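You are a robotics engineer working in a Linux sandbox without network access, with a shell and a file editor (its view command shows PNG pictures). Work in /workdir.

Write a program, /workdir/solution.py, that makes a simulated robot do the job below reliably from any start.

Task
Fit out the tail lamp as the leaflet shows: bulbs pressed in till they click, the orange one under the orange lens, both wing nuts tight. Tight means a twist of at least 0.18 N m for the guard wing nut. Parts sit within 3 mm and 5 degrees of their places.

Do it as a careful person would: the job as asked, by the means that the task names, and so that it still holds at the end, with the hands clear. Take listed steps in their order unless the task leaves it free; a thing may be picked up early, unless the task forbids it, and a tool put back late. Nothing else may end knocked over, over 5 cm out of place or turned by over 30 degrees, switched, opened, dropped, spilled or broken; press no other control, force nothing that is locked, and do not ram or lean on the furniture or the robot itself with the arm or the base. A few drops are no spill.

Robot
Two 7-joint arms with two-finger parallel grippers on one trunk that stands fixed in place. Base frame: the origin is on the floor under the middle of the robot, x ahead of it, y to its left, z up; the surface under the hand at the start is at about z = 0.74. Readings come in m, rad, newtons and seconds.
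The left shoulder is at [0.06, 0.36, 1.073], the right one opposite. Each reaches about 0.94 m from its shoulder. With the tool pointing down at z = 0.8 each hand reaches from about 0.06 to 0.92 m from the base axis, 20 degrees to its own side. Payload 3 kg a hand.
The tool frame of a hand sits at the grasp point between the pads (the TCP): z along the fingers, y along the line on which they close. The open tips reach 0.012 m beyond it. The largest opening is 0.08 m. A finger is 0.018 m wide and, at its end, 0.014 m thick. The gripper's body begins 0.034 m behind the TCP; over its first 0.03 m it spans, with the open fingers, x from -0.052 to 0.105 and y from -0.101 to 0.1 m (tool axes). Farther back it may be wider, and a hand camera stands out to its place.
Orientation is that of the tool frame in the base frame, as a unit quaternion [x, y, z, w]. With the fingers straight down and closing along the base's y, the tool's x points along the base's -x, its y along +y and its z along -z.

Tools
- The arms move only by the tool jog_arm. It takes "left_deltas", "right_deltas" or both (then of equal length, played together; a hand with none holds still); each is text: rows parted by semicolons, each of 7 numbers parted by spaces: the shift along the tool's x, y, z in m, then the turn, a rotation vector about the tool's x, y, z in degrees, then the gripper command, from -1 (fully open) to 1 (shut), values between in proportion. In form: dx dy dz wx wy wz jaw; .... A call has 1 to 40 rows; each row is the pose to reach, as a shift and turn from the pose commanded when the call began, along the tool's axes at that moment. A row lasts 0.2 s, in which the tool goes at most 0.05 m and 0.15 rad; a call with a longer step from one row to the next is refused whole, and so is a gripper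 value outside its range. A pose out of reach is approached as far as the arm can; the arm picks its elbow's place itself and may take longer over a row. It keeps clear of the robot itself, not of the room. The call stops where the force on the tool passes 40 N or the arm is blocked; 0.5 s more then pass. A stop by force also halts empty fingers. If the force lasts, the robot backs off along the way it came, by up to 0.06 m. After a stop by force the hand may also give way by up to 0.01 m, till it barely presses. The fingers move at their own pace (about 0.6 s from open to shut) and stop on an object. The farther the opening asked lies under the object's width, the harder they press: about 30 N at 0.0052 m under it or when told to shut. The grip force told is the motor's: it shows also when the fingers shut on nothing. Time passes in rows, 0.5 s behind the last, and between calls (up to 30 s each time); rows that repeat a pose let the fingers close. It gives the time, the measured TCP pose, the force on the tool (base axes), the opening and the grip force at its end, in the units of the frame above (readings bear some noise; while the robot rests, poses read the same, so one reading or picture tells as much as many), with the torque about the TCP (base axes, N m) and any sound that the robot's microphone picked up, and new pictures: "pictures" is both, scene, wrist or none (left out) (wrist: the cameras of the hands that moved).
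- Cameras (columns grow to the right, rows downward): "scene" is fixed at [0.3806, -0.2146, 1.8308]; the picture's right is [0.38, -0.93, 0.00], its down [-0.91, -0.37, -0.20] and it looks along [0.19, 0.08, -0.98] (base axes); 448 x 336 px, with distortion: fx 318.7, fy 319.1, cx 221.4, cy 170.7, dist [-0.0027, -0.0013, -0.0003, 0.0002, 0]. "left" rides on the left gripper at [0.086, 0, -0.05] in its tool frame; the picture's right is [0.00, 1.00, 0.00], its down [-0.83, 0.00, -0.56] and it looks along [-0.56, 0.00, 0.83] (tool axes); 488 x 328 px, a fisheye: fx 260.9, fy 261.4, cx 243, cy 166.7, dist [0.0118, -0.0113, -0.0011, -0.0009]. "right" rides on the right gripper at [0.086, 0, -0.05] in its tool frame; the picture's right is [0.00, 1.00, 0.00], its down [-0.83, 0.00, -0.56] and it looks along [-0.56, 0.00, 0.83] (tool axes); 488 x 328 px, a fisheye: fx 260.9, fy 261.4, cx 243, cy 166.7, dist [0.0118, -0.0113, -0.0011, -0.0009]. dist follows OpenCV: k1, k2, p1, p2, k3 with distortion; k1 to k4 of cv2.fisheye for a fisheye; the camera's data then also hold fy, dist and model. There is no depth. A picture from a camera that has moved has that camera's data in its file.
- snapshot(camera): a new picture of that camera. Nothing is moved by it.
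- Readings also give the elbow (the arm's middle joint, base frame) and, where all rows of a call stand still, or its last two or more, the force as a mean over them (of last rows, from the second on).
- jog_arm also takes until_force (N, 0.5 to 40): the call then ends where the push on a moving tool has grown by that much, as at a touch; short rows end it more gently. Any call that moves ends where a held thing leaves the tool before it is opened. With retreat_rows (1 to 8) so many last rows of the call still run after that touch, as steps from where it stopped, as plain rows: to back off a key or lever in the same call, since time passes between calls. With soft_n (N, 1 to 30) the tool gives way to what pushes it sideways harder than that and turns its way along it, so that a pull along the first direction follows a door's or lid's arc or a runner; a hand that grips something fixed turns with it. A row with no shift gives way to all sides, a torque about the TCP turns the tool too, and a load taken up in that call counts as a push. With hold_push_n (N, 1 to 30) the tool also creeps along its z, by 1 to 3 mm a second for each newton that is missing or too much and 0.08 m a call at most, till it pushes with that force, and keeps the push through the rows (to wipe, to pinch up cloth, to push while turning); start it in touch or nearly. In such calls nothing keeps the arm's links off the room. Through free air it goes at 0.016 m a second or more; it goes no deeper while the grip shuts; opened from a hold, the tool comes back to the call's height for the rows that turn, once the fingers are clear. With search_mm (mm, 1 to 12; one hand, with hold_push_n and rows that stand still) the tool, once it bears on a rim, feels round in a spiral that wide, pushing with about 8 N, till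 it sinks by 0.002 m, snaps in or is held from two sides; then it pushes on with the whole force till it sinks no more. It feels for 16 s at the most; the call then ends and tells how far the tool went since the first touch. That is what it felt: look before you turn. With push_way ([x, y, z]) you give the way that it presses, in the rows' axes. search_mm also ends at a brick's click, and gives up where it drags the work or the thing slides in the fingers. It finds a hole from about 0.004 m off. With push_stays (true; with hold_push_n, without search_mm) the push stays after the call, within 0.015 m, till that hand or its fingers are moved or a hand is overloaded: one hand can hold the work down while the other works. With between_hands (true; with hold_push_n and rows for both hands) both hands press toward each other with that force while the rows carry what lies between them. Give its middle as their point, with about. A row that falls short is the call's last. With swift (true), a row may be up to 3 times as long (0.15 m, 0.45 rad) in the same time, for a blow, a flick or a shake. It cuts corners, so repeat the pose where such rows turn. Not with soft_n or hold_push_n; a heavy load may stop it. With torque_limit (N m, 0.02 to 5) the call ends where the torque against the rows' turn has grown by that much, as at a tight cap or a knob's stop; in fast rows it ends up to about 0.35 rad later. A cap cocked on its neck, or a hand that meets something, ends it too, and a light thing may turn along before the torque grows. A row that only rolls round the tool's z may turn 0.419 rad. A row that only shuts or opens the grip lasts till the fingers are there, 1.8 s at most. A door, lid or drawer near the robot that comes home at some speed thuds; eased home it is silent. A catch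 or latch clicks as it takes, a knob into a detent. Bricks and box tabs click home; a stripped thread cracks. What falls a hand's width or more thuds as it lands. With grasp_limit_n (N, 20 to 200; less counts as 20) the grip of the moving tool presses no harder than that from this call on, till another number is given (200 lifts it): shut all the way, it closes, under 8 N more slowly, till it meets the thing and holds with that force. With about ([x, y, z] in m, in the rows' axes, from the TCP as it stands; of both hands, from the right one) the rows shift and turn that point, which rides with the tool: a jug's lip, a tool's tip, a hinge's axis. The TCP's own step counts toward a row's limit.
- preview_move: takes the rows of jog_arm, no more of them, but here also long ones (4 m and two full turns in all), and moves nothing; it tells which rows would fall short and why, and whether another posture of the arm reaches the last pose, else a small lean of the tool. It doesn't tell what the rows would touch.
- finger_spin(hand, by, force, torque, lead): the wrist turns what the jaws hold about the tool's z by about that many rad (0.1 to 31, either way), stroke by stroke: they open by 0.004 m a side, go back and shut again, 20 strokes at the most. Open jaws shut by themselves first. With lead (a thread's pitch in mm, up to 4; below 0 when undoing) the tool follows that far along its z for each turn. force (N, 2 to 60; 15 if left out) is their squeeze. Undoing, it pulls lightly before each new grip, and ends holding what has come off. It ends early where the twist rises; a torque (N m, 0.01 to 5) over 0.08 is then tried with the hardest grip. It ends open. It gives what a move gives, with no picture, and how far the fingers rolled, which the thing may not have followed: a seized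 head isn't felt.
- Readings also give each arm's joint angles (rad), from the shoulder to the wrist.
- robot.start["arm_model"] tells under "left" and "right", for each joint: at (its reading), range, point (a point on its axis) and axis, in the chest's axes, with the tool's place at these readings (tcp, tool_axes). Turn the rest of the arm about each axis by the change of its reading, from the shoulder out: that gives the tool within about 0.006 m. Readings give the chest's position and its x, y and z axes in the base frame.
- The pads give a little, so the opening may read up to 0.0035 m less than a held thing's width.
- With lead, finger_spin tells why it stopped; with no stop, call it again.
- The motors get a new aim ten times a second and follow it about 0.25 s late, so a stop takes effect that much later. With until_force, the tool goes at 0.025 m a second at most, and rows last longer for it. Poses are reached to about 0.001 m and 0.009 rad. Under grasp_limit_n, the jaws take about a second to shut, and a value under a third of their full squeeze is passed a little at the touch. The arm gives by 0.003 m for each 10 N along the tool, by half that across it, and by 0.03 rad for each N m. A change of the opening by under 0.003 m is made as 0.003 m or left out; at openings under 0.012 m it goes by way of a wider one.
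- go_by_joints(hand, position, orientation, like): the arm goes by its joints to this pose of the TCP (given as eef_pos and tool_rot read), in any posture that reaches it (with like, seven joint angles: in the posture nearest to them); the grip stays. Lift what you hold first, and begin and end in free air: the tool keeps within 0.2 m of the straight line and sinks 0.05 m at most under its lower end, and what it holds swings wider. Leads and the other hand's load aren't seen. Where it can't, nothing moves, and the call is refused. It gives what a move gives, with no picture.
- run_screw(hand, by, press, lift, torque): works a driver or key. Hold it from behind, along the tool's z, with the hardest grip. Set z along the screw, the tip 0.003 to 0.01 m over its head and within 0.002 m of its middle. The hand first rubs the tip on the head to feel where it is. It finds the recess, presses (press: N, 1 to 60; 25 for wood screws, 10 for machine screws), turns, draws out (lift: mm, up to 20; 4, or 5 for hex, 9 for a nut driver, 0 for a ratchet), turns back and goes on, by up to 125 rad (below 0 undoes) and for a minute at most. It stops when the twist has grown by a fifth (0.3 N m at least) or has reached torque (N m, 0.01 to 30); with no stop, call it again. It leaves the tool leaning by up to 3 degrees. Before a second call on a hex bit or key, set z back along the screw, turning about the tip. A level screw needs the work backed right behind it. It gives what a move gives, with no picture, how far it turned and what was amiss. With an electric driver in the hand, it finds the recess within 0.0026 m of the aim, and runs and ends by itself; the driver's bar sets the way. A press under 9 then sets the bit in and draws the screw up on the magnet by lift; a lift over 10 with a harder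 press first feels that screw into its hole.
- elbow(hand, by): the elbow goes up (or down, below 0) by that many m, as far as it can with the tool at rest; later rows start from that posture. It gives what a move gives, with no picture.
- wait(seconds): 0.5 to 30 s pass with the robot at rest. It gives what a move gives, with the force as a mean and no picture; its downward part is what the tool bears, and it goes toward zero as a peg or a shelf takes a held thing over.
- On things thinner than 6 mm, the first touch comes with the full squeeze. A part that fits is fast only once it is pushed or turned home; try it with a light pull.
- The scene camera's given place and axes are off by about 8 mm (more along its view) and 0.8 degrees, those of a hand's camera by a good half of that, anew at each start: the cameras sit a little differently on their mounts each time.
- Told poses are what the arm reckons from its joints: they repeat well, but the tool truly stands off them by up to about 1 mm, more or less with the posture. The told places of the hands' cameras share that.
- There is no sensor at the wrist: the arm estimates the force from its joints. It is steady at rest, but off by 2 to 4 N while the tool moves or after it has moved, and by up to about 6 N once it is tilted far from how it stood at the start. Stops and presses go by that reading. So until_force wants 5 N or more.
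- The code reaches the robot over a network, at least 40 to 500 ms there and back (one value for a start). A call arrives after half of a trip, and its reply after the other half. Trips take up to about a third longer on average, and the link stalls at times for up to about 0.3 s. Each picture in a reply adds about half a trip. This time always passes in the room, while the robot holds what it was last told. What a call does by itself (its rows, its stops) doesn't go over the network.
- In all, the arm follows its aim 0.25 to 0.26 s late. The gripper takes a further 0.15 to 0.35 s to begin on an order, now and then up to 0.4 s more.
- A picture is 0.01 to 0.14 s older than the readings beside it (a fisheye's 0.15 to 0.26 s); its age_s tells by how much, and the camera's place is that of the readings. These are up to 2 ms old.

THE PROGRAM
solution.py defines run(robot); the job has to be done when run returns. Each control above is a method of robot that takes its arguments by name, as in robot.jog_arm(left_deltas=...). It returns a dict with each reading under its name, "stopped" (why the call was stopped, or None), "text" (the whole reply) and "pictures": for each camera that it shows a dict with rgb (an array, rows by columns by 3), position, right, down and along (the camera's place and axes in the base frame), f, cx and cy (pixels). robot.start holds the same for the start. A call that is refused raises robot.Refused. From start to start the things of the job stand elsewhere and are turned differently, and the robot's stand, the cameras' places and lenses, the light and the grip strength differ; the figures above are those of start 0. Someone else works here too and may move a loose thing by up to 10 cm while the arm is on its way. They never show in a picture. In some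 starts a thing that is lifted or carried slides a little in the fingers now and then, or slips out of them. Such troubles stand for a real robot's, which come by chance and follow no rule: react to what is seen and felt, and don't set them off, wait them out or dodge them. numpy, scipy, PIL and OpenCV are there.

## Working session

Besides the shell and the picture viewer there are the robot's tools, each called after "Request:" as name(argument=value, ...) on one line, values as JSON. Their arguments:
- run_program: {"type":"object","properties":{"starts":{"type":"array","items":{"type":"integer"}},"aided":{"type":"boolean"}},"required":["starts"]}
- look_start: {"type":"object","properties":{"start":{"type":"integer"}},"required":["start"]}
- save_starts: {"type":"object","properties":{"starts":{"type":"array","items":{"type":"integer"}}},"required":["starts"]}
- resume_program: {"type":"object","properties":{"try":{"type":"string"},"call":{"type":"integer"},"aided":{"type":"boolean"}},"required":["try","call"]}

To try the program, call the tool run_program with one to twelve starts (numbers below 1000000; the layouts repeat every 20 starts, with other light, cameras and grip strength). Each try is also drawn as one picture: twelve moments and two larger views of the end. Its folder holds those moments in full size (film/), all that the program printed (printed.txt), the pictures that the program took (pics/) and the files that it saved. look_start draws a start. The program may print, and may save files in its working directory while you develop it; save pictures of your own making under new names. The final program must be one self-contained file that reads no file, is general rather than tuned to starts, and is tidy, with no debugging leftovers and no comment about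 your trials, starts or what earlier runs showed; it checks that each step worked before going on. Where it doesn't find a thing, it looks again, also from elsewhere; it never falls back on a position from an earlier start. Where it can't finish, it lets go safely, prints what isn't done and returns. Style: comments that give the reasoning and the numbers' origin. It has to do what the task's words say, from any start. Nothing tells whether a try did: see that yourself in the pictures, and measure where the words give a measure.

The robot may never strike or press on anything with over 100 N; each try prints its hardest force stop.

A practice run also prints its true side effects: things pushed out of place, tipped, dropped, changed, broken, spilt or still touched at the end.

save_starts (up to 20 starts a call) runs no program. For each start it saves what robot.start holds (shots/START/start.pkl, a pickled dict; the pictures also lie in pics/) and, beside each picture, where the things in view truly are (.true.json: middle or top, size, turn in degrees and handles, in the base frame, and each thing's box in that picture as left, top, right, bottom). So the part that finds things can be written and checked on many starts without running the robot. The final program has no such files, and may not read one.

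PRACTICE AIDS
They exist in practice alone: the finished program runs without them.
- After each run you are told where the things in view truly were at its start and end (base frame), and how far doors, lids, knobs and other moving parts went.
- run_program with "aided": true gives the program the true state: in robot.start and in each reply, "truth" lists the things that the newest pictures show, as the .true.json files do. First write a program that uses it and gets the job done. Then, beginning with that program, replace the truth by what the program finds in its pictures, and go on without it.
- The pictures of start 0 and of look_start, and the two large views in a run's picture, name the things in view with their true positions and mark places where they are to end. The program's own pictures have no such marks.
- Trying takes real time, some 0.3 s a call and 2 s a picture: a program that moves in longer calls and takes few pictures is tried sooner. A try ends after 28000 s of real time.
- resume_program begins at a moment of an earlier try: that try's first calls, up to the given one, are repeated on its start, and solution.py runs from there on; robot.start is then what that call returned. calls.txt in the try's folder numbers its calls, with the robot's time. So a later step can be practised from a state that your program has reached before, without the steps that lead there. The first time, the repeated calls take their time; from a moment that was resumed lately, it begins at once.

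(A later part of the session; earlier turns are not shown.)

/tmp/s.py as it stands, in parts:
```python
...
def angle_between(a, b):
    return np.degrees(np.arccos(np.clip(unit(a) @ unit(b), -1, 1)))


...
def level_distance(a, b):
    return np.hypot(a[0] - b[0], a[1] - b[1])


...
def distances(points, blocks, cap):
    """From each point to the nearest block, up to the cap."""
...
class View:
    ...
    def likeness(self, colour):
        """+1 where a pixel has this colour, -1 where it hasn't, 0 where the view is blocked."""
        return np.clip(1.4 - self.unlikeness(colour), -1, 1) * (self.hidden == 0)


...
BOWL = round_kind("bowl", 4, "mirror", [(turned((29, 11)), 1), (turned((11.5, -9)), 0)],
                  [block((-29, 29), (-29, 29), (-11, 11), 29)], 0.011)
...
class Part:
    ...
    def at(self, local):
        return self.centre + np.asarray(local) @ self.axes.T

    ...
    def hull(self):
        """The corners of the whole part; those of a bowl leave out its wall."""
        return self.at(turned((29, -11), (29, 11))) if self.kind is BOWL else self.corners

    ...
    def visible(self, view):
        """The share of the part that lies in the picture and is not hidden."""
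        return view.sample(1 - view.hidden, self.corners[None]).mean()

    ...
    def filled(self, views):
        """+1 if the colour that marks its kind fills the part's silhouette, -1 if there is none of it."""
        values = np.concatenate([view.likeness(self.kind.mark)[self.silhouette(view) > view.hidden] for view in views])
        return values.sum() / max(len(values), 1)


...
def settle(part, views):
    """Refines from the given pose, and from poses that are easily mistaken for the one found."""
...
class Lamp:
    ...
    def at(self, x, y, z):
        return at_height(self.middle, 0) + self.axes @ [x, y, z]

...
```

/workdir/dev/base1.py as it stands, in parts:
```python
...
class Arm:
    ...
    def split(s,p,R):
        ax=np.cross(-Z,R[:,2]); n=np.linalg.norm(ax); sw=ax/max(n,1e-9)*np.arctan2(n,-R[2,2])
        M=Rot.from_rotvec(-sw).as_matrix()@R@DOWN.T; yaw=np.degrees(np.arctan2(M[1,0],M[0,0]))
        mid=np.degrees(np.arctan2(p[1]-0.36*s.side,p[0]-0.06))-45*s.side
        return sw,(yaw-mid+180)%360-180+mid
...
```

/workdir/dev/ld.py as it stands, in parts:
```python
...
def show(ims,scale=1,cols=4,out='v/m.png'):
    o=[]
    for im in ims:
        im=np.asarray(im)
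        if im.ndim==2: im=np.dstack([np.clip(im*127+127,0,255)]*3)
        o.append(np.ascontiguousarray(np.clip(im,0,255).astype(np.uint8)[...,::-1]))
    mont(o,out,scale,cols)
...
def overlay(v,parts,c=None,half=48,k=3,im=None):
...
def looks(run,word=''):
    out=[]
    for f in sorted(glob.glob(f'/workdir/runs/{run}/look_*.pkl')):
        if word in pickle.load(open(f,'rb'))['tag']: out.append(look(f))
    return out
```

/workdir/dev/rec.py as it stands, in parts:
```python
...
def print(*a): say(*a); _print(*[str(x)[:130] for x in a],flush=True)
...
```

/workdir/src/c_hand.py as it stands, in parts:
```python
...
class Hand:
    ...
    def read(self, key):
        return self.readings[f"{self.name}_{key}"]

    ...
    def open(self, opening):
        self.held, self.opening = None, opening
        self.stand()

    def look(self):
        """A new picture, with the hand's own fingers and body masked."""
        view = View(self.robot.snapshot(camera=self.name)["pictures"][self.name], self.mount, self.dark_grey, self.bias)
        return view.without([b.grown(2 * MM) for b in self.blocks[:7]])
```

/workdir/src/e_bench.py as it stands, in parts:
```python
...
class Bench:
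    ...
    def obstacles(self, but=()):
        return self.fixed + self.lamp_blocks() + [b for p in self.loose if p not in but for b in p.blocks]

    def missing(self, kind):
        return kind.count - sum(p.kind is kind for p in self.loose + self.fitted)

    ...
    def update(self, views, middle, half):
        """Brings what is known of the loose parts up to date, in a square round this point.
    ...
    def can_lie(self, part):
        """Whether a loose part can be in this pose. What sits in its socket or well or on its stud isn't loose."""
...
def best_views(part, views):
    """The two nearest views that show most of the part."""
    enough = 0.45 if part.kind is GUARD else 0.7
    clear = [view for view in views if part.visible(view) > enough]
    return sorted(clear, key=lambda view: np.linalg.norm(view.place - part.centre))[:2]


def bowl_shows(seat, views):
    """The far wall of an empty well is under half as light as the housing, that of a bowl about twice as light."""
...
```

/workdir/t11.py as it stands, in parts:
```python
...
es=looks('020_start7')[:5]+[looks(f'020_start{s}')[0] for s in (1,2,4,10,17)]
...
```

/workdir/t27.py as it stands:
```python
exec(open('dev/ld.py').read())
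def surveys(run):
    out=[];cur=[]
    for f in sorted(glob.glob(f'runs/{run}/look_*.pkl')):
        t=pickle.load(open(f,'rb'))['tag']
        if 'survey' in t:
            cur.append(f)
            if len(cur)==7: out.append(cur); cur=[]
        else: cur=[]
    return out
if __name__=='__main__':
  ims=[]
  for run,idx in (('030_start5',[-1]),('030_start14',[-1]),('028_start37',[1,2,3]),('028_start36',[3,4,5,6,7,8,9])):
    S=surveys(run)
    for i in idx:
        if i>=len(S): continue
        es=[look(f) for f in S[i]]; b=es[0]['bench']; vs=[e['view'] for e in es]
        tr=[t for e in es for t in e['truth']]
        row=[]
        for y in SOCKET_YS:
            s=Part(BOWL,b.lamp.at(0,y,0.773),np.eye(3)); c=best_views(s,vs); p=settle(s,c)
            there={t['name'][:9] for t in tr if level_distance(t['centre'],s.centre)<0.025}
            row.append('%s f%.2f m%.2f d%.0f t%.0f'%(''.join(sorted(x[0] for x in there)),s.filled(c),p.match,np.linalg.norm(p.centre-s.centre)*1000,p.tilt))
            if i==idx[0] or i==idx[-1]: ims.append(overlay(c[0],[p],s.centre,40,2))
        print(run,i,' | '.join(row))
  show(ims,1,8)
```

```bash
cd /workdir && cat > t47.py <<'EOF'
exec(open('t27.py').read().split("if __name__")[0])
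run='040_start51'; es=looks(run); prev=0; ims=[]
for i,e in enumerate(es[:75]):
    if 'bench' not in e: continue
    n=[p for p in e['bench'].fitted if p.kind is BOWL]
    if len(n)>prev:
        seat=n[-1]; print(e['file'][-8:-4],e['tag'],(seat.centre-e['bench'].lamp.middle).round(3),'before:',es[i-1]['tag'])
        if not prev:
            for x in es[i-2:i]:
                v=x['view']; print('  dist %.2f slant %.0f'%(np.linalg.norm(v.place-seat.centre),angle_between(v.place-seat.centre,Z)),seat.visible(v),bowl_shows(seat,[v])); ims.append(overlay(v,[seat],seat.centre,half=50))
    prev=len(n)
S=[look(f) for f in surveys(run)[0]]; b=S[0]['bench']; vs=[e['view'] for e in S]; c=np.array([0.504,-0.402,0.751])
g=Part(BOWL,c,np.eye(3)); bv=best_views(g,vs); p=settle(g,bv); print('true guess',g.filled(bv),p.centre,p.tilt,p.match,p.filled(vs),[round(g.visible(v),2) for v in vs])
for v in bv: ims+=[overlay(v,[p],c,half=50),overlay(v,[p],c,half=50,im=v.likeness('mirror'))]
show(ims,cols=3)
EOF
python3 t47.py; grep -B3 -A7 "fingers met" runs/040_start47/log.txt | cut -c1-170; grep -B3 -A2 "stopped" runs/040_start52/log.txt | cut -c1-170
```

```text
0241 look/pick/g/fetch [ 0.     0.042 -0.001] before: look/close_views/inspect/g
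  dist 0.45 slant 74 1.0 True
  dist 0.34 slant 69 0.0 False
0258 look/close_views/inspect/g [ 0.     0.126 -0.001] before: look/set_in/g/<lambda>
0283 look/close_views/inspect/g [-0.    -0.042 -0.001] before: look/set_in/g/<lambda>
0307 look/close_views/inspect/g [-0.    -0.126 -0.001] before: look/set_in/g/<lambda>
true guess 0.40714636 [ 0.505 -0.401  0.757] 5.002014726971695 0.8039472744038733 0.33713067 [np.float64(0.0), np.float64(0.0), np.float64(0.0), np.float64(0.0), np.float64(0.0), np.float64(0.0), np.float64(1.0)]
[  317  455] == fit_bulb  call 198
[  325  462]   inspect left ['clear bulb at [0.591  0.3701 0.762 ] tilt 90 m0.93']
[  325  462]   pick left clear bulb call 203 tcp [0.6   0.371 0.766] lean 0 open 25 w 19 cost 1.5 feel 0
[  337  473] Trouble: the fingers met something 9 mm over the clear bulb.
[  337  473] RECOVER call 207
[  365  503] survey missing [('bowl', 1)] call 226
[  365  503] == fit_bulb  call 226
[  375  514]   inspect left ['clear bulb at [0.5915 0.3703 0.762 ] tilt 90 m0.92']
[  375  515]   pick left clear bulb call 231 tcp [0.5915 0.3703 0.767 ] lean 0 open 54 w 45 cost 10.0 feel 0
[  390  527]     shut left 0.0449 22.8 z 0.7673 F [0.3, 1.5, 2.0]
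[  391  530]   lay_down left clear bulb lean False call 241
[  471  581]     shut right 0.0573 25.2 z 0.7672 F [0.3, 0.4, 2.0]
[  478  589]     hold moved [0. 0. 0.] 0.0 deg bowl at [0.653  0.0455 0.8354] tilt 0 m0.87
[  484  596]     lowered right over 0.3 xy err [0.2 0.1] at [0.6529 0.0457 0.8043]
[  484  599]    stopped: stopped in row 1 (right hand): the force on the tool passed its limit at 40 N (the readings are from after the stop); the commanded pose is now t
[  486  602] == set_in bowl call 291
[  493  609]   inspect right ['bowl at [ 0.8457 -0.3396  0.763 ] tilt 0 m0.91']
```

View /workdir/v/m.png

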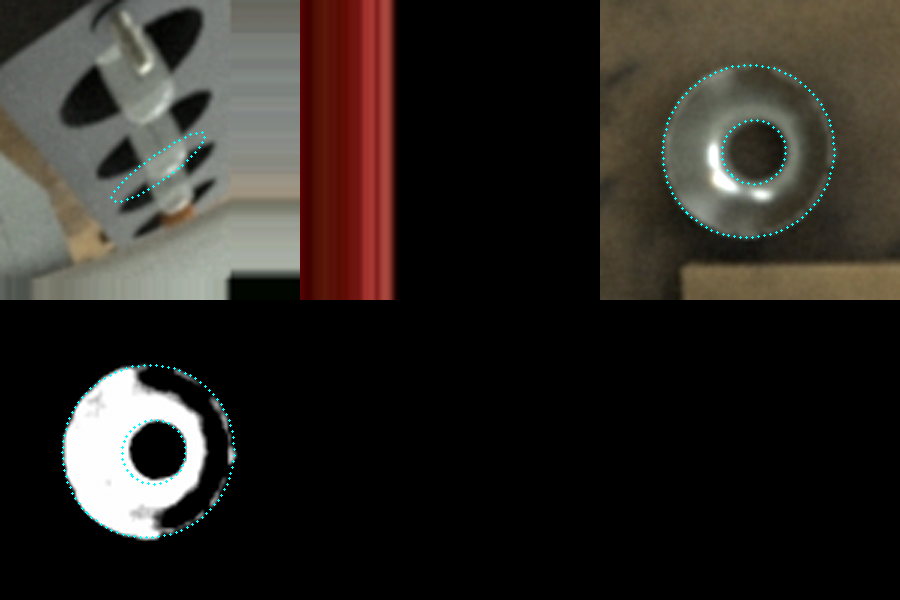

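```bash
cd /workdir && cat > t48.py <<'EOF'
exec(open('t27.py').read().split("if __name__")[0])
for run,i,c in (('040_start51',0,[0.504,-0.402,0.751]),('040_start47',1,[0.505,-0.362,0.751])):
    S=[look(f) for f in surveys(run)[i]]; b=S[0]['bench']; vs=[e['view'] for e in S]; c=np.array(c)
    adm=Bench.admit
    def admit(s,g,views):
        if g.kind is BOWL:
            cl=best_views(g,views); n=len(s.loose); info=''
            if cl and level_distance(g.centre,c)<0.04:
                p=settle(g,cl); info=(p.centre,round(p.tilt),round(p.match,2),p.filled(views),s.can_lie(p),distances(p.skin,s.obstacles(),0.01).min(),p.hull[:,2].min())
            adm(s,g,views); print('  guess',g.centre,len(cl),len(s.loose)-n,info)
        else: adm(s,g,views)
    Bench.admit=admit; b.update(vs,b.lamp.at(0,0,0),0.6); Bench.admit=adm
    print(run,[(p.kind.name,p.centre.round(3).tolist()) for p in b.loose if level_distance(p.centre,c)<0.08],b.missing(BOWL))
EOF
python3 t48.py | cut -c1-220
```

```text
  guess [ 0.601 -0.425  0.763] 2 1 
  guess [ 0.506 -0.405  0.751] 1 0 (array([ 0.504, -0.404,  0.75 ]), 20, np.float64(0.76), np.float32(0.6882293), np.False_, np.float64(0.01), np.float64(0.7291784264304274))
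  guess [ 0.691 -0.37   0.763] 2 1 
  guess [ 0.773 -0.315  0.763] 2 1 
  guess [0.721 0.158 0.763] 0 0 
  guess [0.386 0.333 0.751] 1 0 
  guess [ 0.716 -0.18   0.763] 0 0 
  guess [0.713 0.02  0.763] 0 0 
  guess [ 0.706 -0.062  0.763] 0 0 
  guess [ 0.701 -0.392  0.763] 0 0 
  guess [0.361 0.335 0.751] 1 0 
  guess [ 0.783 -0.337  0.763] 0 0 
  guess [0.603 0.096 0.773] 2 0 
  guess [0.611 0.135 0.801] 2 0 
  guess [0.561 0.13  0.801] 2 0 
  guess [ 0.581 -0.117  0.801] 2 0 
  guess [ 0.573 -0.035  0.801] 2 0 
  guess [ 0.613 -0.117  0.801] 2 0 
  guess [0.613 0.063 0.801] 2 0 
  guess [0.588 0.063 0.801] 2 0 
  guess [0.586 0.133 0.801] 2 0 
  guess [ 0.558 -0.127  0.801] 2 0 
  guess [0.576 0.038 0.801] 2 0 
  guess [ 0.558 -0.062  0.801] 2 0 
040_start51 [] 1
  guess [ 0.823 -0.22   0.763] 2 1 
  guess [ 0.595 -0.345  0.763] 2 1 
  guess [ 0.776 -0.339  0.763] 2 1 
  guess [ 0.505 -0.363  0.751] 1 0 (array([ 0.505, -0.363,  0.753]), 1, np.float64(0.87), np.float32(-0.18741725), np.True_, np.float64(0.01), np.float64(0.7410459902963137))
  guess [ 0.596 -0.345  0.763] 0 0 
  guess [0.389 0.382 0.751] 1 0 
  guess [0.714 0.182 0.763] 0 0 
  guess [0.714 0.07  0.763] 0 0 
  guess [ 0.716 -0.13   0.763] 0 0 
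  guess [0.364 0.385 0.751] 1 0 
  guess [ 0.714 -0.03   0.763] 0 0 
  guess [ 0.506 -0.363  0.751] 1 0 (array([ 0.505, -0.363,  0.752]), 1, np.float64(0.87), np.float32(-0.18940695), np.True_, np.float64(0.01), np.float64(0.7410316655180942))
  guess [0.354 0.362 0.751] 1 0 
  guess [0.394 0.357 0.751] 1 0 
  guess [0.406 0.4   0.751] 1 0 
  guess [ 0.356 -0.288  0.751] 0 0 
  guess [0.603 0.146 0.773] 2 0 
  guess [0.611 0.082 0.801] 2 0 
  guess [0.566 0.102 0.801] 2 0 
  guess [0.581 0.082 0.801] 2 0 
  guess [0.611 0.19  0.801] 2 0 
  guess [0.586 0.042 0.801] 1 0 
  guess [0.586 0.187 0.801] 2 0 
  guess [ 0.611 -0.     0.801] 2 0 
  guess [0.561 0.177 0.801] 2 0 
  guess [0.611 0.04  0.801] 2 0 
040_start47 [] 1
```

```bash
cd /workdir; wc -l src/*.py; cat src/e_bench.py
```

```text
  138 src/a_base.py
  106 src/ba_view.py
  240 src/bb_parts.py
  251 src/c_hand.py
   93 src/d_lamp.py
  192 src/e_bench.py
  154 src/f_grasps.py
  276 src/g_worker.py
  331 src/h_steps.py
   13 src/z_run.py
 1794 total
# ------------------------------------------------------------------------------------------------
# The bench: what is fixed round the lamp, and where the parts were last seen
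# ------------------------------------------------------------------------------------------------

# Blocks in the lamp's frame (x away from the robot, y to its left, z from the floor).
TABLE = block((-330, 430), (-575, 575), (600, 740))
WALL = block((-900, 900), (-700, -575), (600, 2000))
BOARD = block((-58.5, 260), (-398, 398), (740, 752))
HOUSING = block((-45, 45), (-191, 191), (752, 790), 12)
LABEL_STRIP = block((-57, 46), (-193, 193), (752, 755))
GROMMET = block((-9, 9), (185, 204), (755, 780))
STUDS = [block((-3, 3), (y - 3, y + 3), (790, 812), 3) for y in (STUD_Y / MM, -STUD_Y / MM)]
HOLDERS = [block((x - 9, x + 9), (y - 14, y + 14), (752, 764)) for x in (-13, 46.5) for y in (249.5, 309)]
PEGS = [block((119, 124), (y - 2.5, y + 2.5), (752, 760), 2.5) for y in (249, 314)]
LEAFLET = block((-2, 60), (-240, 240), (0, 310)).placed(np.array([0.283, 0, TABLE_Z]), turn(Y, 30))

# Where each kind belongs: its places along the lamp, as the leaflet shows them, and the height of its middle.
SEATS = {ORANGE_BULB: (SOCKET_YS[:1], 0.787), CLEAR_BULB: (SOCKET_YS[1:], 0.787), BOWL: (SOCKET_YS, 0.773),
         ORANGE_LENS: (SOCKET_YS[:1], 0.801), RED_LENS: (SOCKET_YS[1:3], 0.801), WHITE_LENS: (SOCKET_YS[3:], 0.801),
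         GUARD: ((0,), 0.814), NUT: ((STUD_Y, -STUD_Y), 0.807)}

GOOD_MATCH = 0.5  # a wrong pose can share one side of the true outline, but hardly more than half of it
MAP_STEP = 2.5 * MM  # of the maps in which parts are searched


class Bench:
    def __init__(self, lamp):
        self.lamp = lamp
        self.loose, self.fitted = [], []
        self.ground = lamp.place([TABLE, BOARD])
        self.fixed = lamp.place([*HOLDERS, *PEGS, WALL, LEAFLET])

    def surface(self, points):
        """The height of the table or the board under these points."""
        return np.where(self.ground[1].distance(np.asarray(points) * [1, 1, 0] + Z * 0.746) < 0, BOARD_Z, TABLE_Z)

    def on_lamp(self, part):
        return self.lamp.place([HOUSING])[0].distance(at_height(part.centre, 0.77)) < 0

    def off_wall(self, point):
        """The nearest point at which a hand can turn freely; its camera stands out by 0.113 m."""
        wall = self.fixed[-2]
        return point + wall.axes[:, 1] * max(0.14 - wall.distance(point), 0)

    def lamp_blocks(self):
        return self.lamp.place([HOUSING, LABEL_STRIP, GROMMET, *STUDS]) + [b for p in self.fitted for b in p.blocks]

    def obstacles(self, but=()):
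        return self.fixed + self.lamp_blocks() + [b for p in self.loose if p not in but for b in p.blocks]

    def missing(self, kind):
        return kind.count - sum(p.kind is kind for p in self.loose + self.fitted)

    def free_seats(self, kind):
        """The parts of this kind still to be fitted, as they are to sit. The sockets' slots run along the lamp."""
        ys, z = SEATS[kind]
        seats = [Part(kind, self.lamp.at(0, y, z), self.lamp.axes @ turn(Z, 90 if kind in BULBS else 0)) for y in ys]
        return [seat for seat in seats
                if not any(p.kind is kind and level_distance(p.centre, seat.centre) < 0.02 for p in self.fitted)]

    def seat(self, kind):
        return self.free_seats(kind)[0]

    def follow_lamp(self, views):
        """The lamp stands loose. Its outline tells its place to 3 mm, so only a farther move is taken for real."""
        views = [view.without([b.grown(2 * MM) for p in self.fitted for b in p.blocks]) for view in views]
        was = Part(LAMP_BODY, at_height(self.lamp.middle, HOUSING_Z), self.lamp.axes)
        now = refine(was, views, (0.02, 0.02, 1e-5, 0.001, 0.001, 10))
        if now.match > GOOD_MATCH and np.linalg.norm(now.corners - was.corners, axis=1).max() > 3.5 * MM:
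            self.fitted = [p.within(was.centre, was.axes).placed(now.centre, now.axes) for p in self.fitted]
            self.lamp = Lamp(now.centre, bearing(now.axes[:, 0]))

    def update(self, views, middle, half):
        """Brings what is known of the loose parts up to date, in a square round this point.

        What isn't found on the bench is looked for on the lamp, where it may have fallen.
        """
        beside = [view.without([b.grown(2 * MM) for b in self.lamp_blocks() + self.fixed[-1:]]) for view in views]
        near = [p for p in self.loose
                if np.abs(p.centre - middle)[:2].max() < half and best_views(p, views if self.on_lamp(p) else beside)]
        self.loose = [p for p in self.loose if p not in near]
        for part in self.loose:
            cover(part, views + beside)
        bench = grid(at_height(middle, 0), min(half + 0.1, 0.32), half + 0.1, MAP_STEP)
        bench[..., 2] = self.surface(bench)
        for kind in KINDS:
            for part in near:
                if part.kind is kind:
                    self.admit(part, views if self.on_lamp(part) else beside)
            self.admit_missing(kind, self.guesses(kind, beside, bench), beside)
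        for kind in KINDS:
            self.admit_missing(kind, self.guesses_on_lamp(kind, views), views)
        for seat in self.free_seats(BOWL):
            if self.missing(BOWL) and bowl_shows(seat, best_views(seat, views)):
                self.fitted.append(seat)

    def admit_missing(self, kind, guesses, views):
        while self.missing(kind) and (guess := next(guesses, None)):
            self.admit(guess, views)

    def admit(self, guess, views):
        """Fits the guess to the pictures, and keeps it if it matches and can lie there."""
        clear = best_views(guess, views)
        if not clear or guess.filled(clear) < -0.7:
            return
        part = settle(guess, clear)
        seen = part.match > GOOD_MATCH and part.filled(views) > part.kind.least_fill and best_views(part, clear)
        if seen and self.can_lie(part):
            cover(part, views)
            self.loose.append(self.rested(part, unit(part.centre - np.mean([v.place for v in clear], 0))))

    def can_lie(self, part):
        """Whether a loose part can be in this pose. What sits in its socket or well or on its stud isn't loose."""
        has_room = distances(part.skin, self.obstacles(), 0.01).min() > -0.007
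        if not self.on_lamp(part):
            return has_room and TABLE_Z - 0.008 < part.hull[:, 2].min() < BOARD_Z + 0.02
        off_seat = min(level_distance(part.centre, seat.centre) for seat in self.free_seats(part.kind))
        if part.kind in BULBS:
            return 0.006 < off_seat < 0.022 and abs(part.centre[2] - HOUSING_Z) < 0.008 and 38 < part.tilt < 80
        if part.kind is NUT:
            return has_room and off_seat > 0.012 and HOUSING_Z < part.centre[2] < HOUSING_Z + 0.06
        twins = [p for p in self.fitted + self.loose if p.kind is part.kind]
        alone = all(np.linalg.norm(p.centre - part.centre) > 0.015 for p in twins)
        return alone and HOUSING_Z < part.centre[2] < HOUSING_Z + 0.06

    def rested(self, part, sight):
        """Pictures tell distance and tilt least well, so a part that nearly lies flat is laid flat."""
        axes, off = part.axes, wrap(part.tilt, 90)
        if abs(off) < 7:
            axes = turn(np.cross(axes[:, 2], Z), off) @ axes
        gap = distances(Part(part.kind, part.centre, axes).hull, self.ground, 0.01).min()
        return Part(part.kind, part.centre - sight / sight[2] * gap * (gap < 0.004), axes, part.match)

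    def guesses_on_lamp(self, kind, views):
        """Likely poses of what has slipped over the lamp. A bulb comes to lean in a well, dome on the rim."""
        if kind in BULBS:
            leaning = [Part(kind, seat.centre + 0.013 * way(b) + 0.002 * Z, turn(way(b + 90), 55))
                       for seat, b in product(self.free_seats(kind), range(0, 360, 20))]
            yield from sorted(leaning, key=lambda part: -part.filled(views))[:3]
        else:
            top = grid(at_height(self.lamp.middle, HOUSING_Z), 0.08, 0.23, MAP_STEP)
            yield from filter(self.on_lamp, chain([self.seat(kind)], self.guesses(kind, views, top)))

    def guesses(self, kind, views, points):
        """Likely poses of this kind on a lattice: where its shape from above best fits a map of its colour."""
        axes, height = kind.rests[0]
        shown = Part(kind, height * Z, axes).corners[:, 2].mean()
        colour = np.array([view.sample(view.likeness(kind.colour), points + Z * shown) for view in views])
        evidence = colour.sum(0) / np.maximum(1, (colour != 0).sum(0)).astype(np.float32)
        evidence *= self.ground[0].distance(points * [1, 1, 0] + 0.67 * Z) < -0.02  # beyond the table all is pale
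        poses = [(turn(Z, yaw) @ axes, height) for axes, height in kind.rests for yaw in kind.yaws]
        reach = int(max(np.linalg.norm(corners, axis=1).max() for corners, _ in kind.pieces) / MAP_STEP) + 4
        scores = []
        for axes, _ in poses:
            shape = Part(kind, np.zeros(3), axes).draw((2 * reach + 1,) * 2, lambda p: p[:, 1::-1] / MAP_STEP + reach)
            rim = cv2.dilate(shape, np.ones((7, 7), np.uint8)) - cv2.dilate(shape, np.ones((3, 3), np.uint8))
            template = 0.7 * shape / shape.sum() - 0.3 * rim / rim.sum()
            scores.append(cv2.filter2D(evidence, -1, template, borderType=cv2.BORDER_CONSTANT))
        score, which = np.max(scores, 0), np.argmax(scores, 0)
        for _ in range(12):
            cell = np.unravel_index(score.argmax(), score.shape)
            if score[cell] < 0.0:
                return
            axes, height = poses[which[cell]]
            yield Part(kind, points[cell] + Z * height, axes)
            score[np.linalg.norm(points - points[cell], axis=-1) < 0.6 * reach * MAP_STEP] = -1


def best_views(part, views):
    """The two nearest views that show most of the part."""
    enough = 0.45 if part.kind is GUARD else 0.7
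    clear = [view for view in views if part.visible(view) > enough]
    return sorted(clear, key=lambda view: np.linalg.norm(view.place - part.centre))[:2]


def bowl_shows(seat, views):
    """The far wall of an empty well is under half as light as the housing, that of a bowl about twice as light."""
    lights = []
    for view in views:
        wall = seat.centre + np.array([[0.024 * way(bearing(seat.centre - view.place) + b) + 0.006 * Z
                                        for b in range(-80, 81, 10)]])
        lights.extend(view.sample(view.rgb[..., 1], wall)[view.sample(1 - view.hidden, wall) > 0] / view.dark_grey[1])
    return len(lights) > 8 and np.median(lights) > 1.25


def cover(part, views):
    """Hides a part that is accounted for, so that it isn't taken for something else."""
    for view in views:
        if part.visible(view) > 0:
            view.hidden |= cv2.dilate(part.silhouette(view), np.ones((3, 3), np.uint8))
```

```bash
cd /workdir; cat src/bb_parts.py
```

```text
# ------------------------------------------------------------------------------------------------
# The parts' shapes (in mm, measured from pictures and with the fingers), and their fit to pictures
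# ------------------------------------------------------------------------------------------------

SOCKET_YS = (0.126, 0.042, -0.042, -0.126)  # along the lamp, from its left end
STUD_Y = 0.177


def turned(*rings, y=0):
    """The corners of a round body, from (radius, height) pairs."""
    circle = np.exp(2j * np.pi * np.arange(32) / 32)
    return np.array([(r * c.real, y + r * c.imag, z) for r, z in rings for c in circle]) * MM


def box(xs, ys, zs):
    return np.array(list(product(xs, ys, zs)), float) * MM


def wing(side):
    edge = ((6, -8.5), (11.7, -4.5), (16, 2.3), (15.2, 7.3), (12.6, 9.5), (8, 6.8), (5.1, 0))
    return np.array([(side * x, y, z) for x, z in edge for y in (-1.5, 1.5)]) * MM


def bar(xs, half_length, zs):
    """A long box in pieces, since a fisheye bends its edges."""
    ys = np.linspace(-half_length, half_length, 9)
    return [(box(xs, pair, zs), 1) for pair in zip(ys, ys[1:])]


def slab(half_width, half_length, rounding, zs):
    """A long box with rounded corners."""
    x, y, rings = half_width - rounding, half_length - rounding, [(rounding, z) for z in zs]
    ends = [np.vstack([turned(*rings, y=end) + side * MM * X for side in (-x, x)]) for end in (-y, y)]
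    return bar((-half_width, half_width), y, zs) + [(corners, 1) for corners in ends]


def guard_pieces():
    holes = [(turned((29.3, -18), y=y / MM), 0) for y in SOCKET_YS]
    return slab(40, 188, 12, (-19, -17)) + holes + bar((-7, 7), 140, (13, 19))


@dataclass(eq=False)
class Kind:
    """A kind of part. Its frame has its origin in its middle and z up as it sits in the lamp."""
    name: str
    count: int
    colour: str  # of its outline
    mark: str  # the colour that tells it from other kinds
    pieces: list  # convex bodies, as (corners, 1), and holes through those before, as (corners, 0)
    blocks: list  # what the hands must keep clear of
    rests: list  # how it can lie: (axes, height of its middle over the surface)
    yaws: range  # the turns at which it is looked for
    jolts: list  # turns in its own frame that lead from one likely wrong fit to the right one
    least_fill: float = -0.1  # see Part.filled
    grip: float = 25  # N


def bulb_kind(name, count, colour, mark, least_fill):
    glass = turned((7.5, -7), (9.8, -3), (10, 0), (10, 14), (8.9, 18.5), (5.2, 22), (0, 23))
    pieces = [(box((-7.5, 7.5), (-1.7, 1.7), (-23, -12)), 1), (turned((10, -12.5), (10, -7)), 1), (glass, 1)]
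    blocks = [block((-10, 10), (-10, 10), (-12.5, 22), 10), block((-7, 7), (-7, 7), (-23, -12), 7)]
    jolts = [turn(X, 180), turn(Z, 60), turn(Z, -60), turn(X, 180) @ turn(Z, 90), turn(X, 25), turn(X, -25)]
    return Kind(name, count, colour, mark, pieces, blocks, [(turn(Y, 90), 0.010)], range(0, 360, 20), jolts, least_fill)


def round_kind(name, count, colour, pieces, blocks, height):
    jolts = [turn(way(b), 16) for b in range(0, 360, 90)]
    return Kind(name, count, colour, colour, pieces, blocks, [(np.eye(3), height)], range(1), jolts)


def lens_kind(colour, count):
    pieces = [(turned((28.5, -15.5), (28.5, -9), (26, 11.5), (14, 14.6), (0, 15.5)), 1),
              (turned((33, -10), (33, -8)), 1)]
    blocks = [block((-28.5, 28.5), (-28.5, 28.5), (-15.5, 15.5), 28.5), block((-33, 33), (-33, 33), (-10, -8), 33)]
    return round_kind(f"{colour} lens", count, colour, pieces, blocks, 0.0155)


CLEAR_BULB = bulb_kind("clear bulb", 3, "grey", "grey", -0.1)
ORANGE_BULB = bulb_kind("orange bulb", 1, "orange and grey", "orange", -0.5)
ORANGE_LENS, RED_LENS, WHITE_LENS = lens_kind("orange", 1), lens_kind("red", 2), lens_kind("white", 1)
# A bowl's outer wall mirrors the wood, so only its mouth and the hole in its floor show.
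BOWL = round_kind("bowl", 4, "mirror", [(turned((29, 11)), 1), (turned((11.5, -9)), 0)],
                  [block((-29, 29), (-29, 29), (-11, 11), 29)], 0.011)
GUARD = Kind("guard", 1, "grey", "grey", guard_pieces(),
             [block((-40, 40), (-188, 188), (-19, -17), 12), block((-7, 7), (-140, 140), (-17, 19))],
             [(np.eye(3), 0.019)], range(-90, 90, 3), [], grip=60)
# A nut lies on its body and one wing tip, rolled by 18 degrees, or on both tips, or stands on its base.
NUT = Kind("wing nut", 2, "brass", "brass", [(turned((6.9, -9.5), (6.9, 0)), 1), (wing(1), 1), (wing(-1), 1)],
           [block((-7, 7), (-7, 7), (-9.5, 0), 7), block((-16, 16), (-1.5, 1.5), (-5, 9.5))],
           [(turn(X, 90) @ turn(Z, roll), 0.007) for roll in (-18, 18)]
           + [(turn(X, 120), 0.006), (np.eye(3), 0.0095)], range(0, 360, 20),
           [turn(Z, 36), turn(Z, -36), turn(X, 45), turn(X, -45), turn(Y, 45), turn(Y, -45), turn(X, 90),
            turn(X, -90), turn(Z, 90)])
# The housing on its label plate; the frame's origin is in its top.
LAMP_BODY = Kind("lamp", 1, "not wood", "not wood", slab(42, 190, 14, (-36, 0)) + bar((-56, 50), 194, (-38, -33)),
                 [], [], range(1), [])
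BULBS, LENSES = (ORANGE_BULB, CLEAR_BULB), (ORANGE_LENS, RED_LENS, WHITE_LENS)
KINDS = (RED_LENS, ORANGE_LENS, GUARD, WHITE_LENS, BOWL, ORANGE_BULB, CLEAR_BULB, NUT)  # the plainest first


@dataclass(eq=False)
class Part:
    kind: Kind
    centre: np.ndarray
    axes: np.ndarray
    match: float = 0.0  # how well the pictures bear out its outline, 0 to 1

    def at(self, local):
        return self.centre + np.asarray(local) @ self.axes.T

    def placed(self, origin, axes):
        return Part(self.kind, origin + axes @ self.centre, axes @ self.axes, self.match)

    def within(self, origin, axes):
        """The same part, told in another frame."""
        return self.placed(-origin @ axes, axes.T)

    @property
    def blocks(self):
        return [b.placed(self.centre, self.axes) for b in self.kind.blocks]

    @property
    def corners(self):
        return self.at(np.vstack([corners for corners, _ in self.kind.pieces]))

    @property
    def hull(self):
        """The corners of the whole part; those of a bowl leave out its wall."""
        return self.at(turned((29, -11), (29, 11))) if self.kind is BOWL else self.corners

    @property
    def skin(self):
        return np.vstack([b.skin(0.004) for b in self.blocks])

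    @property
    def tilt(self):
        return angle_between(self.axes[:, 2], Z)

    def draw(self, shape, to_pixels):
        canvas = np.zeros(shape, np.uint8)
        for corners, solid in self.kind.pieces:
            hull = cv2.convexHull(np.round(to_pixels(self.at(corners)) * 16).astype(np.int32))
            cv2.fillConvexPoly(canvas, hull, solid, shift=4)
        return canvas

    def silhouette(self, view):
        return self.draw(view.hidden.shape, view.pixels)

    def outline(self, view):
        """Points on the part's outline as this view sees it, with their outward normals in the picture."""
        points, normals = [], []
        for corners, solid in self.kind.pieces:
            corners = self.at(corners)
            uv = view.pixels(corners)
            ring = cv2.convexHull(uv.astype(np.float32), returnPoints=False)[:, 0]
            ring = np.append(ring, ring[0])
            sides = np.diff(uv[ring], axis=0)
            lengths = np.linalg.norm(sides, axis=1) + 1e-9
            along = np.append(0, np.cumsum(lengths))
            where = np.interp(np.arange(0, along[-1] - 1e-6, 2), along, np.arange(len(ring)))
            side, share = where.astype(int), (where % 1)[:, None]
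            points.append(corners[ring[side]] * (1 - share) + corners[ring[side + 1]] * share)
            normals.append((sides / lengths[:, None])[side, ::-1] * [1, -1] * (1 if solid else -1))
        points, normals = np.concatenate(points), np.concatenate(normals)
        across = view.pixels(points)[:, None] + normals[:, None] * np.array([[-1.5], [2.5]])
        inside, outside = lookup(self.silhouette(view).astype(np.float32), across).T
        keep = (inside > 0.5) & (outside < 0.5)
        return points[keep], normals[keep]

    def edges(self, view, reach):
        """The visible outline points, their normals, and where along these the picture's edge lies.

        Gives that distance in pixels and the edge's strength from 0 to 1.
        """
        points, normals = self.outline(view)
        steps = np.arange(-reach - 2, reach + 2.01, 0.25)
        across = view.pixels(points)[:, None] + normals[:, None] * steps[:, None]
        seen = lookup(1 - view.hidden, across[:, np.abs(steps) <= 2]).all(1)
        if not seen.any():
            return points[seen], normals[seen], np.zeros(0), np.zeros(0)
        profile = cv2.GaussianBlur(lookup(view.unlikeness(self.kind.colour), across[seen]), (0, 1), 2.0)
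        rise = (profile[:, 12:-4] - profile[:, 4:-12]) * (1 - 0.3 * (steps[8:-8] / reach) ** 2)
        return points[seen], normals[seen], steps[8 + rise.argmax(1)], np.clip(rise.max(1) / 1.5 - 0.2, 0, 1)

    def visible(self, view):
        """The share of the part that lies in the picture and is not hidden."""
        return view.sample(1 - view.hidden, self.corners[None]).mean()

    def agreement(self, views):
        """The share of the visible outline that lies on an edge of the part's colour."""
        miss, strength = np.hstack([self.edges(view, 4)[2:] for view in views])
        return np.sum(np.exp(-((miss - 0.3) / 1.6) ** 2) * (strength > 0.25)) / max(len(miss), 20)

    def filled(self, views):
        """+1 if the colour that marks its kind fills the part's silhouette, -1 if there is none of it."""
        values = np.concatenate([view.likeness(self.kind.mark)[self.silhouette(view) > view.hidden] for view in views])
        return values.sum() / max(len(values), 1)


def refine(part, views, slack=(0.02, 0.02, 0.02, 30, 30, 30), frame_axes=np.eye(3)):
    """Shifts and turns the part till its outline lies on the edges of its colour in all views.

    `slack` is how far it may be off along and about the frame's axes (m, degrees). One more unknown,
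    an even swelling of the outline, keeps blur from being mistaken for nearness.
    """
    stiff = np.diag(np.r_[slack[:3], np.radians(slack[3:]), 0.1] ** -2.0)
    so_far = np.zeros(7)
    size = np.ptp(views[0].pixels(part.at(part.kind.pieces[-1][0])), axis=0).max()
    for reach in np.geomspace(np.clip(size / 7, 5, 16), 2, 7).round().tolist() + [2]:
        rows, misses, weights = [], [], []
        for view in views:
            points, normals, miss, strength = part.edges(view, reach)
            nudges = [np.broadcast_to(a, points.shape) for a in frame_axes.T]
            nudges += [np.cross(a, points - part.centre) for a in frame_axes.T]
            motion = (view.pixels(points + 1e-5 * np.array(nudges)) - view.pixels(points)) / 1e-5
            rows.append(np.column_stack([*(motion * normals).sum(2), np.ones(len(points))]))
            misses.append(miss - so_far[6])
            weights.append(strength / (1 + (misses[-1] / (0.4 * reach)) ** 2))
        rows, misses, weights = np.concatenate(rows), np.concatenate(misses), np.concatenate(weights)
        step = np.linalg.solve(rows.T * weights @ rows + stiff, rows.T * weights @ misses - stiff @ so_far)
        so_far += step
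        spin = Rotation.from_rotvec(frame_axes @ step[3:6]).as_matrix()
        part = Part(part.kind, part.centre + frame_axes @ step[:3], spin @ part.axes)
    part.match = part.agreement(views)
    return part


def settle(part, views):
    """Refines from the given pose, and from poses that are easily mistaken for the one found."""
    slack = (0.02, 0.02, 0.02, 30, 30, 30) if len(views) > 1 else (0.02, 0.02, 0.001, 5, 5, 30)
    best = refine(part, views, slack)
    bulk = (part.corners.mean(0) - part.centre) @ part.axes
    for jolt in part.kind.jolts:
        if best.match < 0.85:
            axes = best.axes @ jolt
            other = refine(Part(part.kind, best.at(bulk) - axes @ bulk, axes), views, slack)
            best = other if other.match > best.match else best
    return best
```

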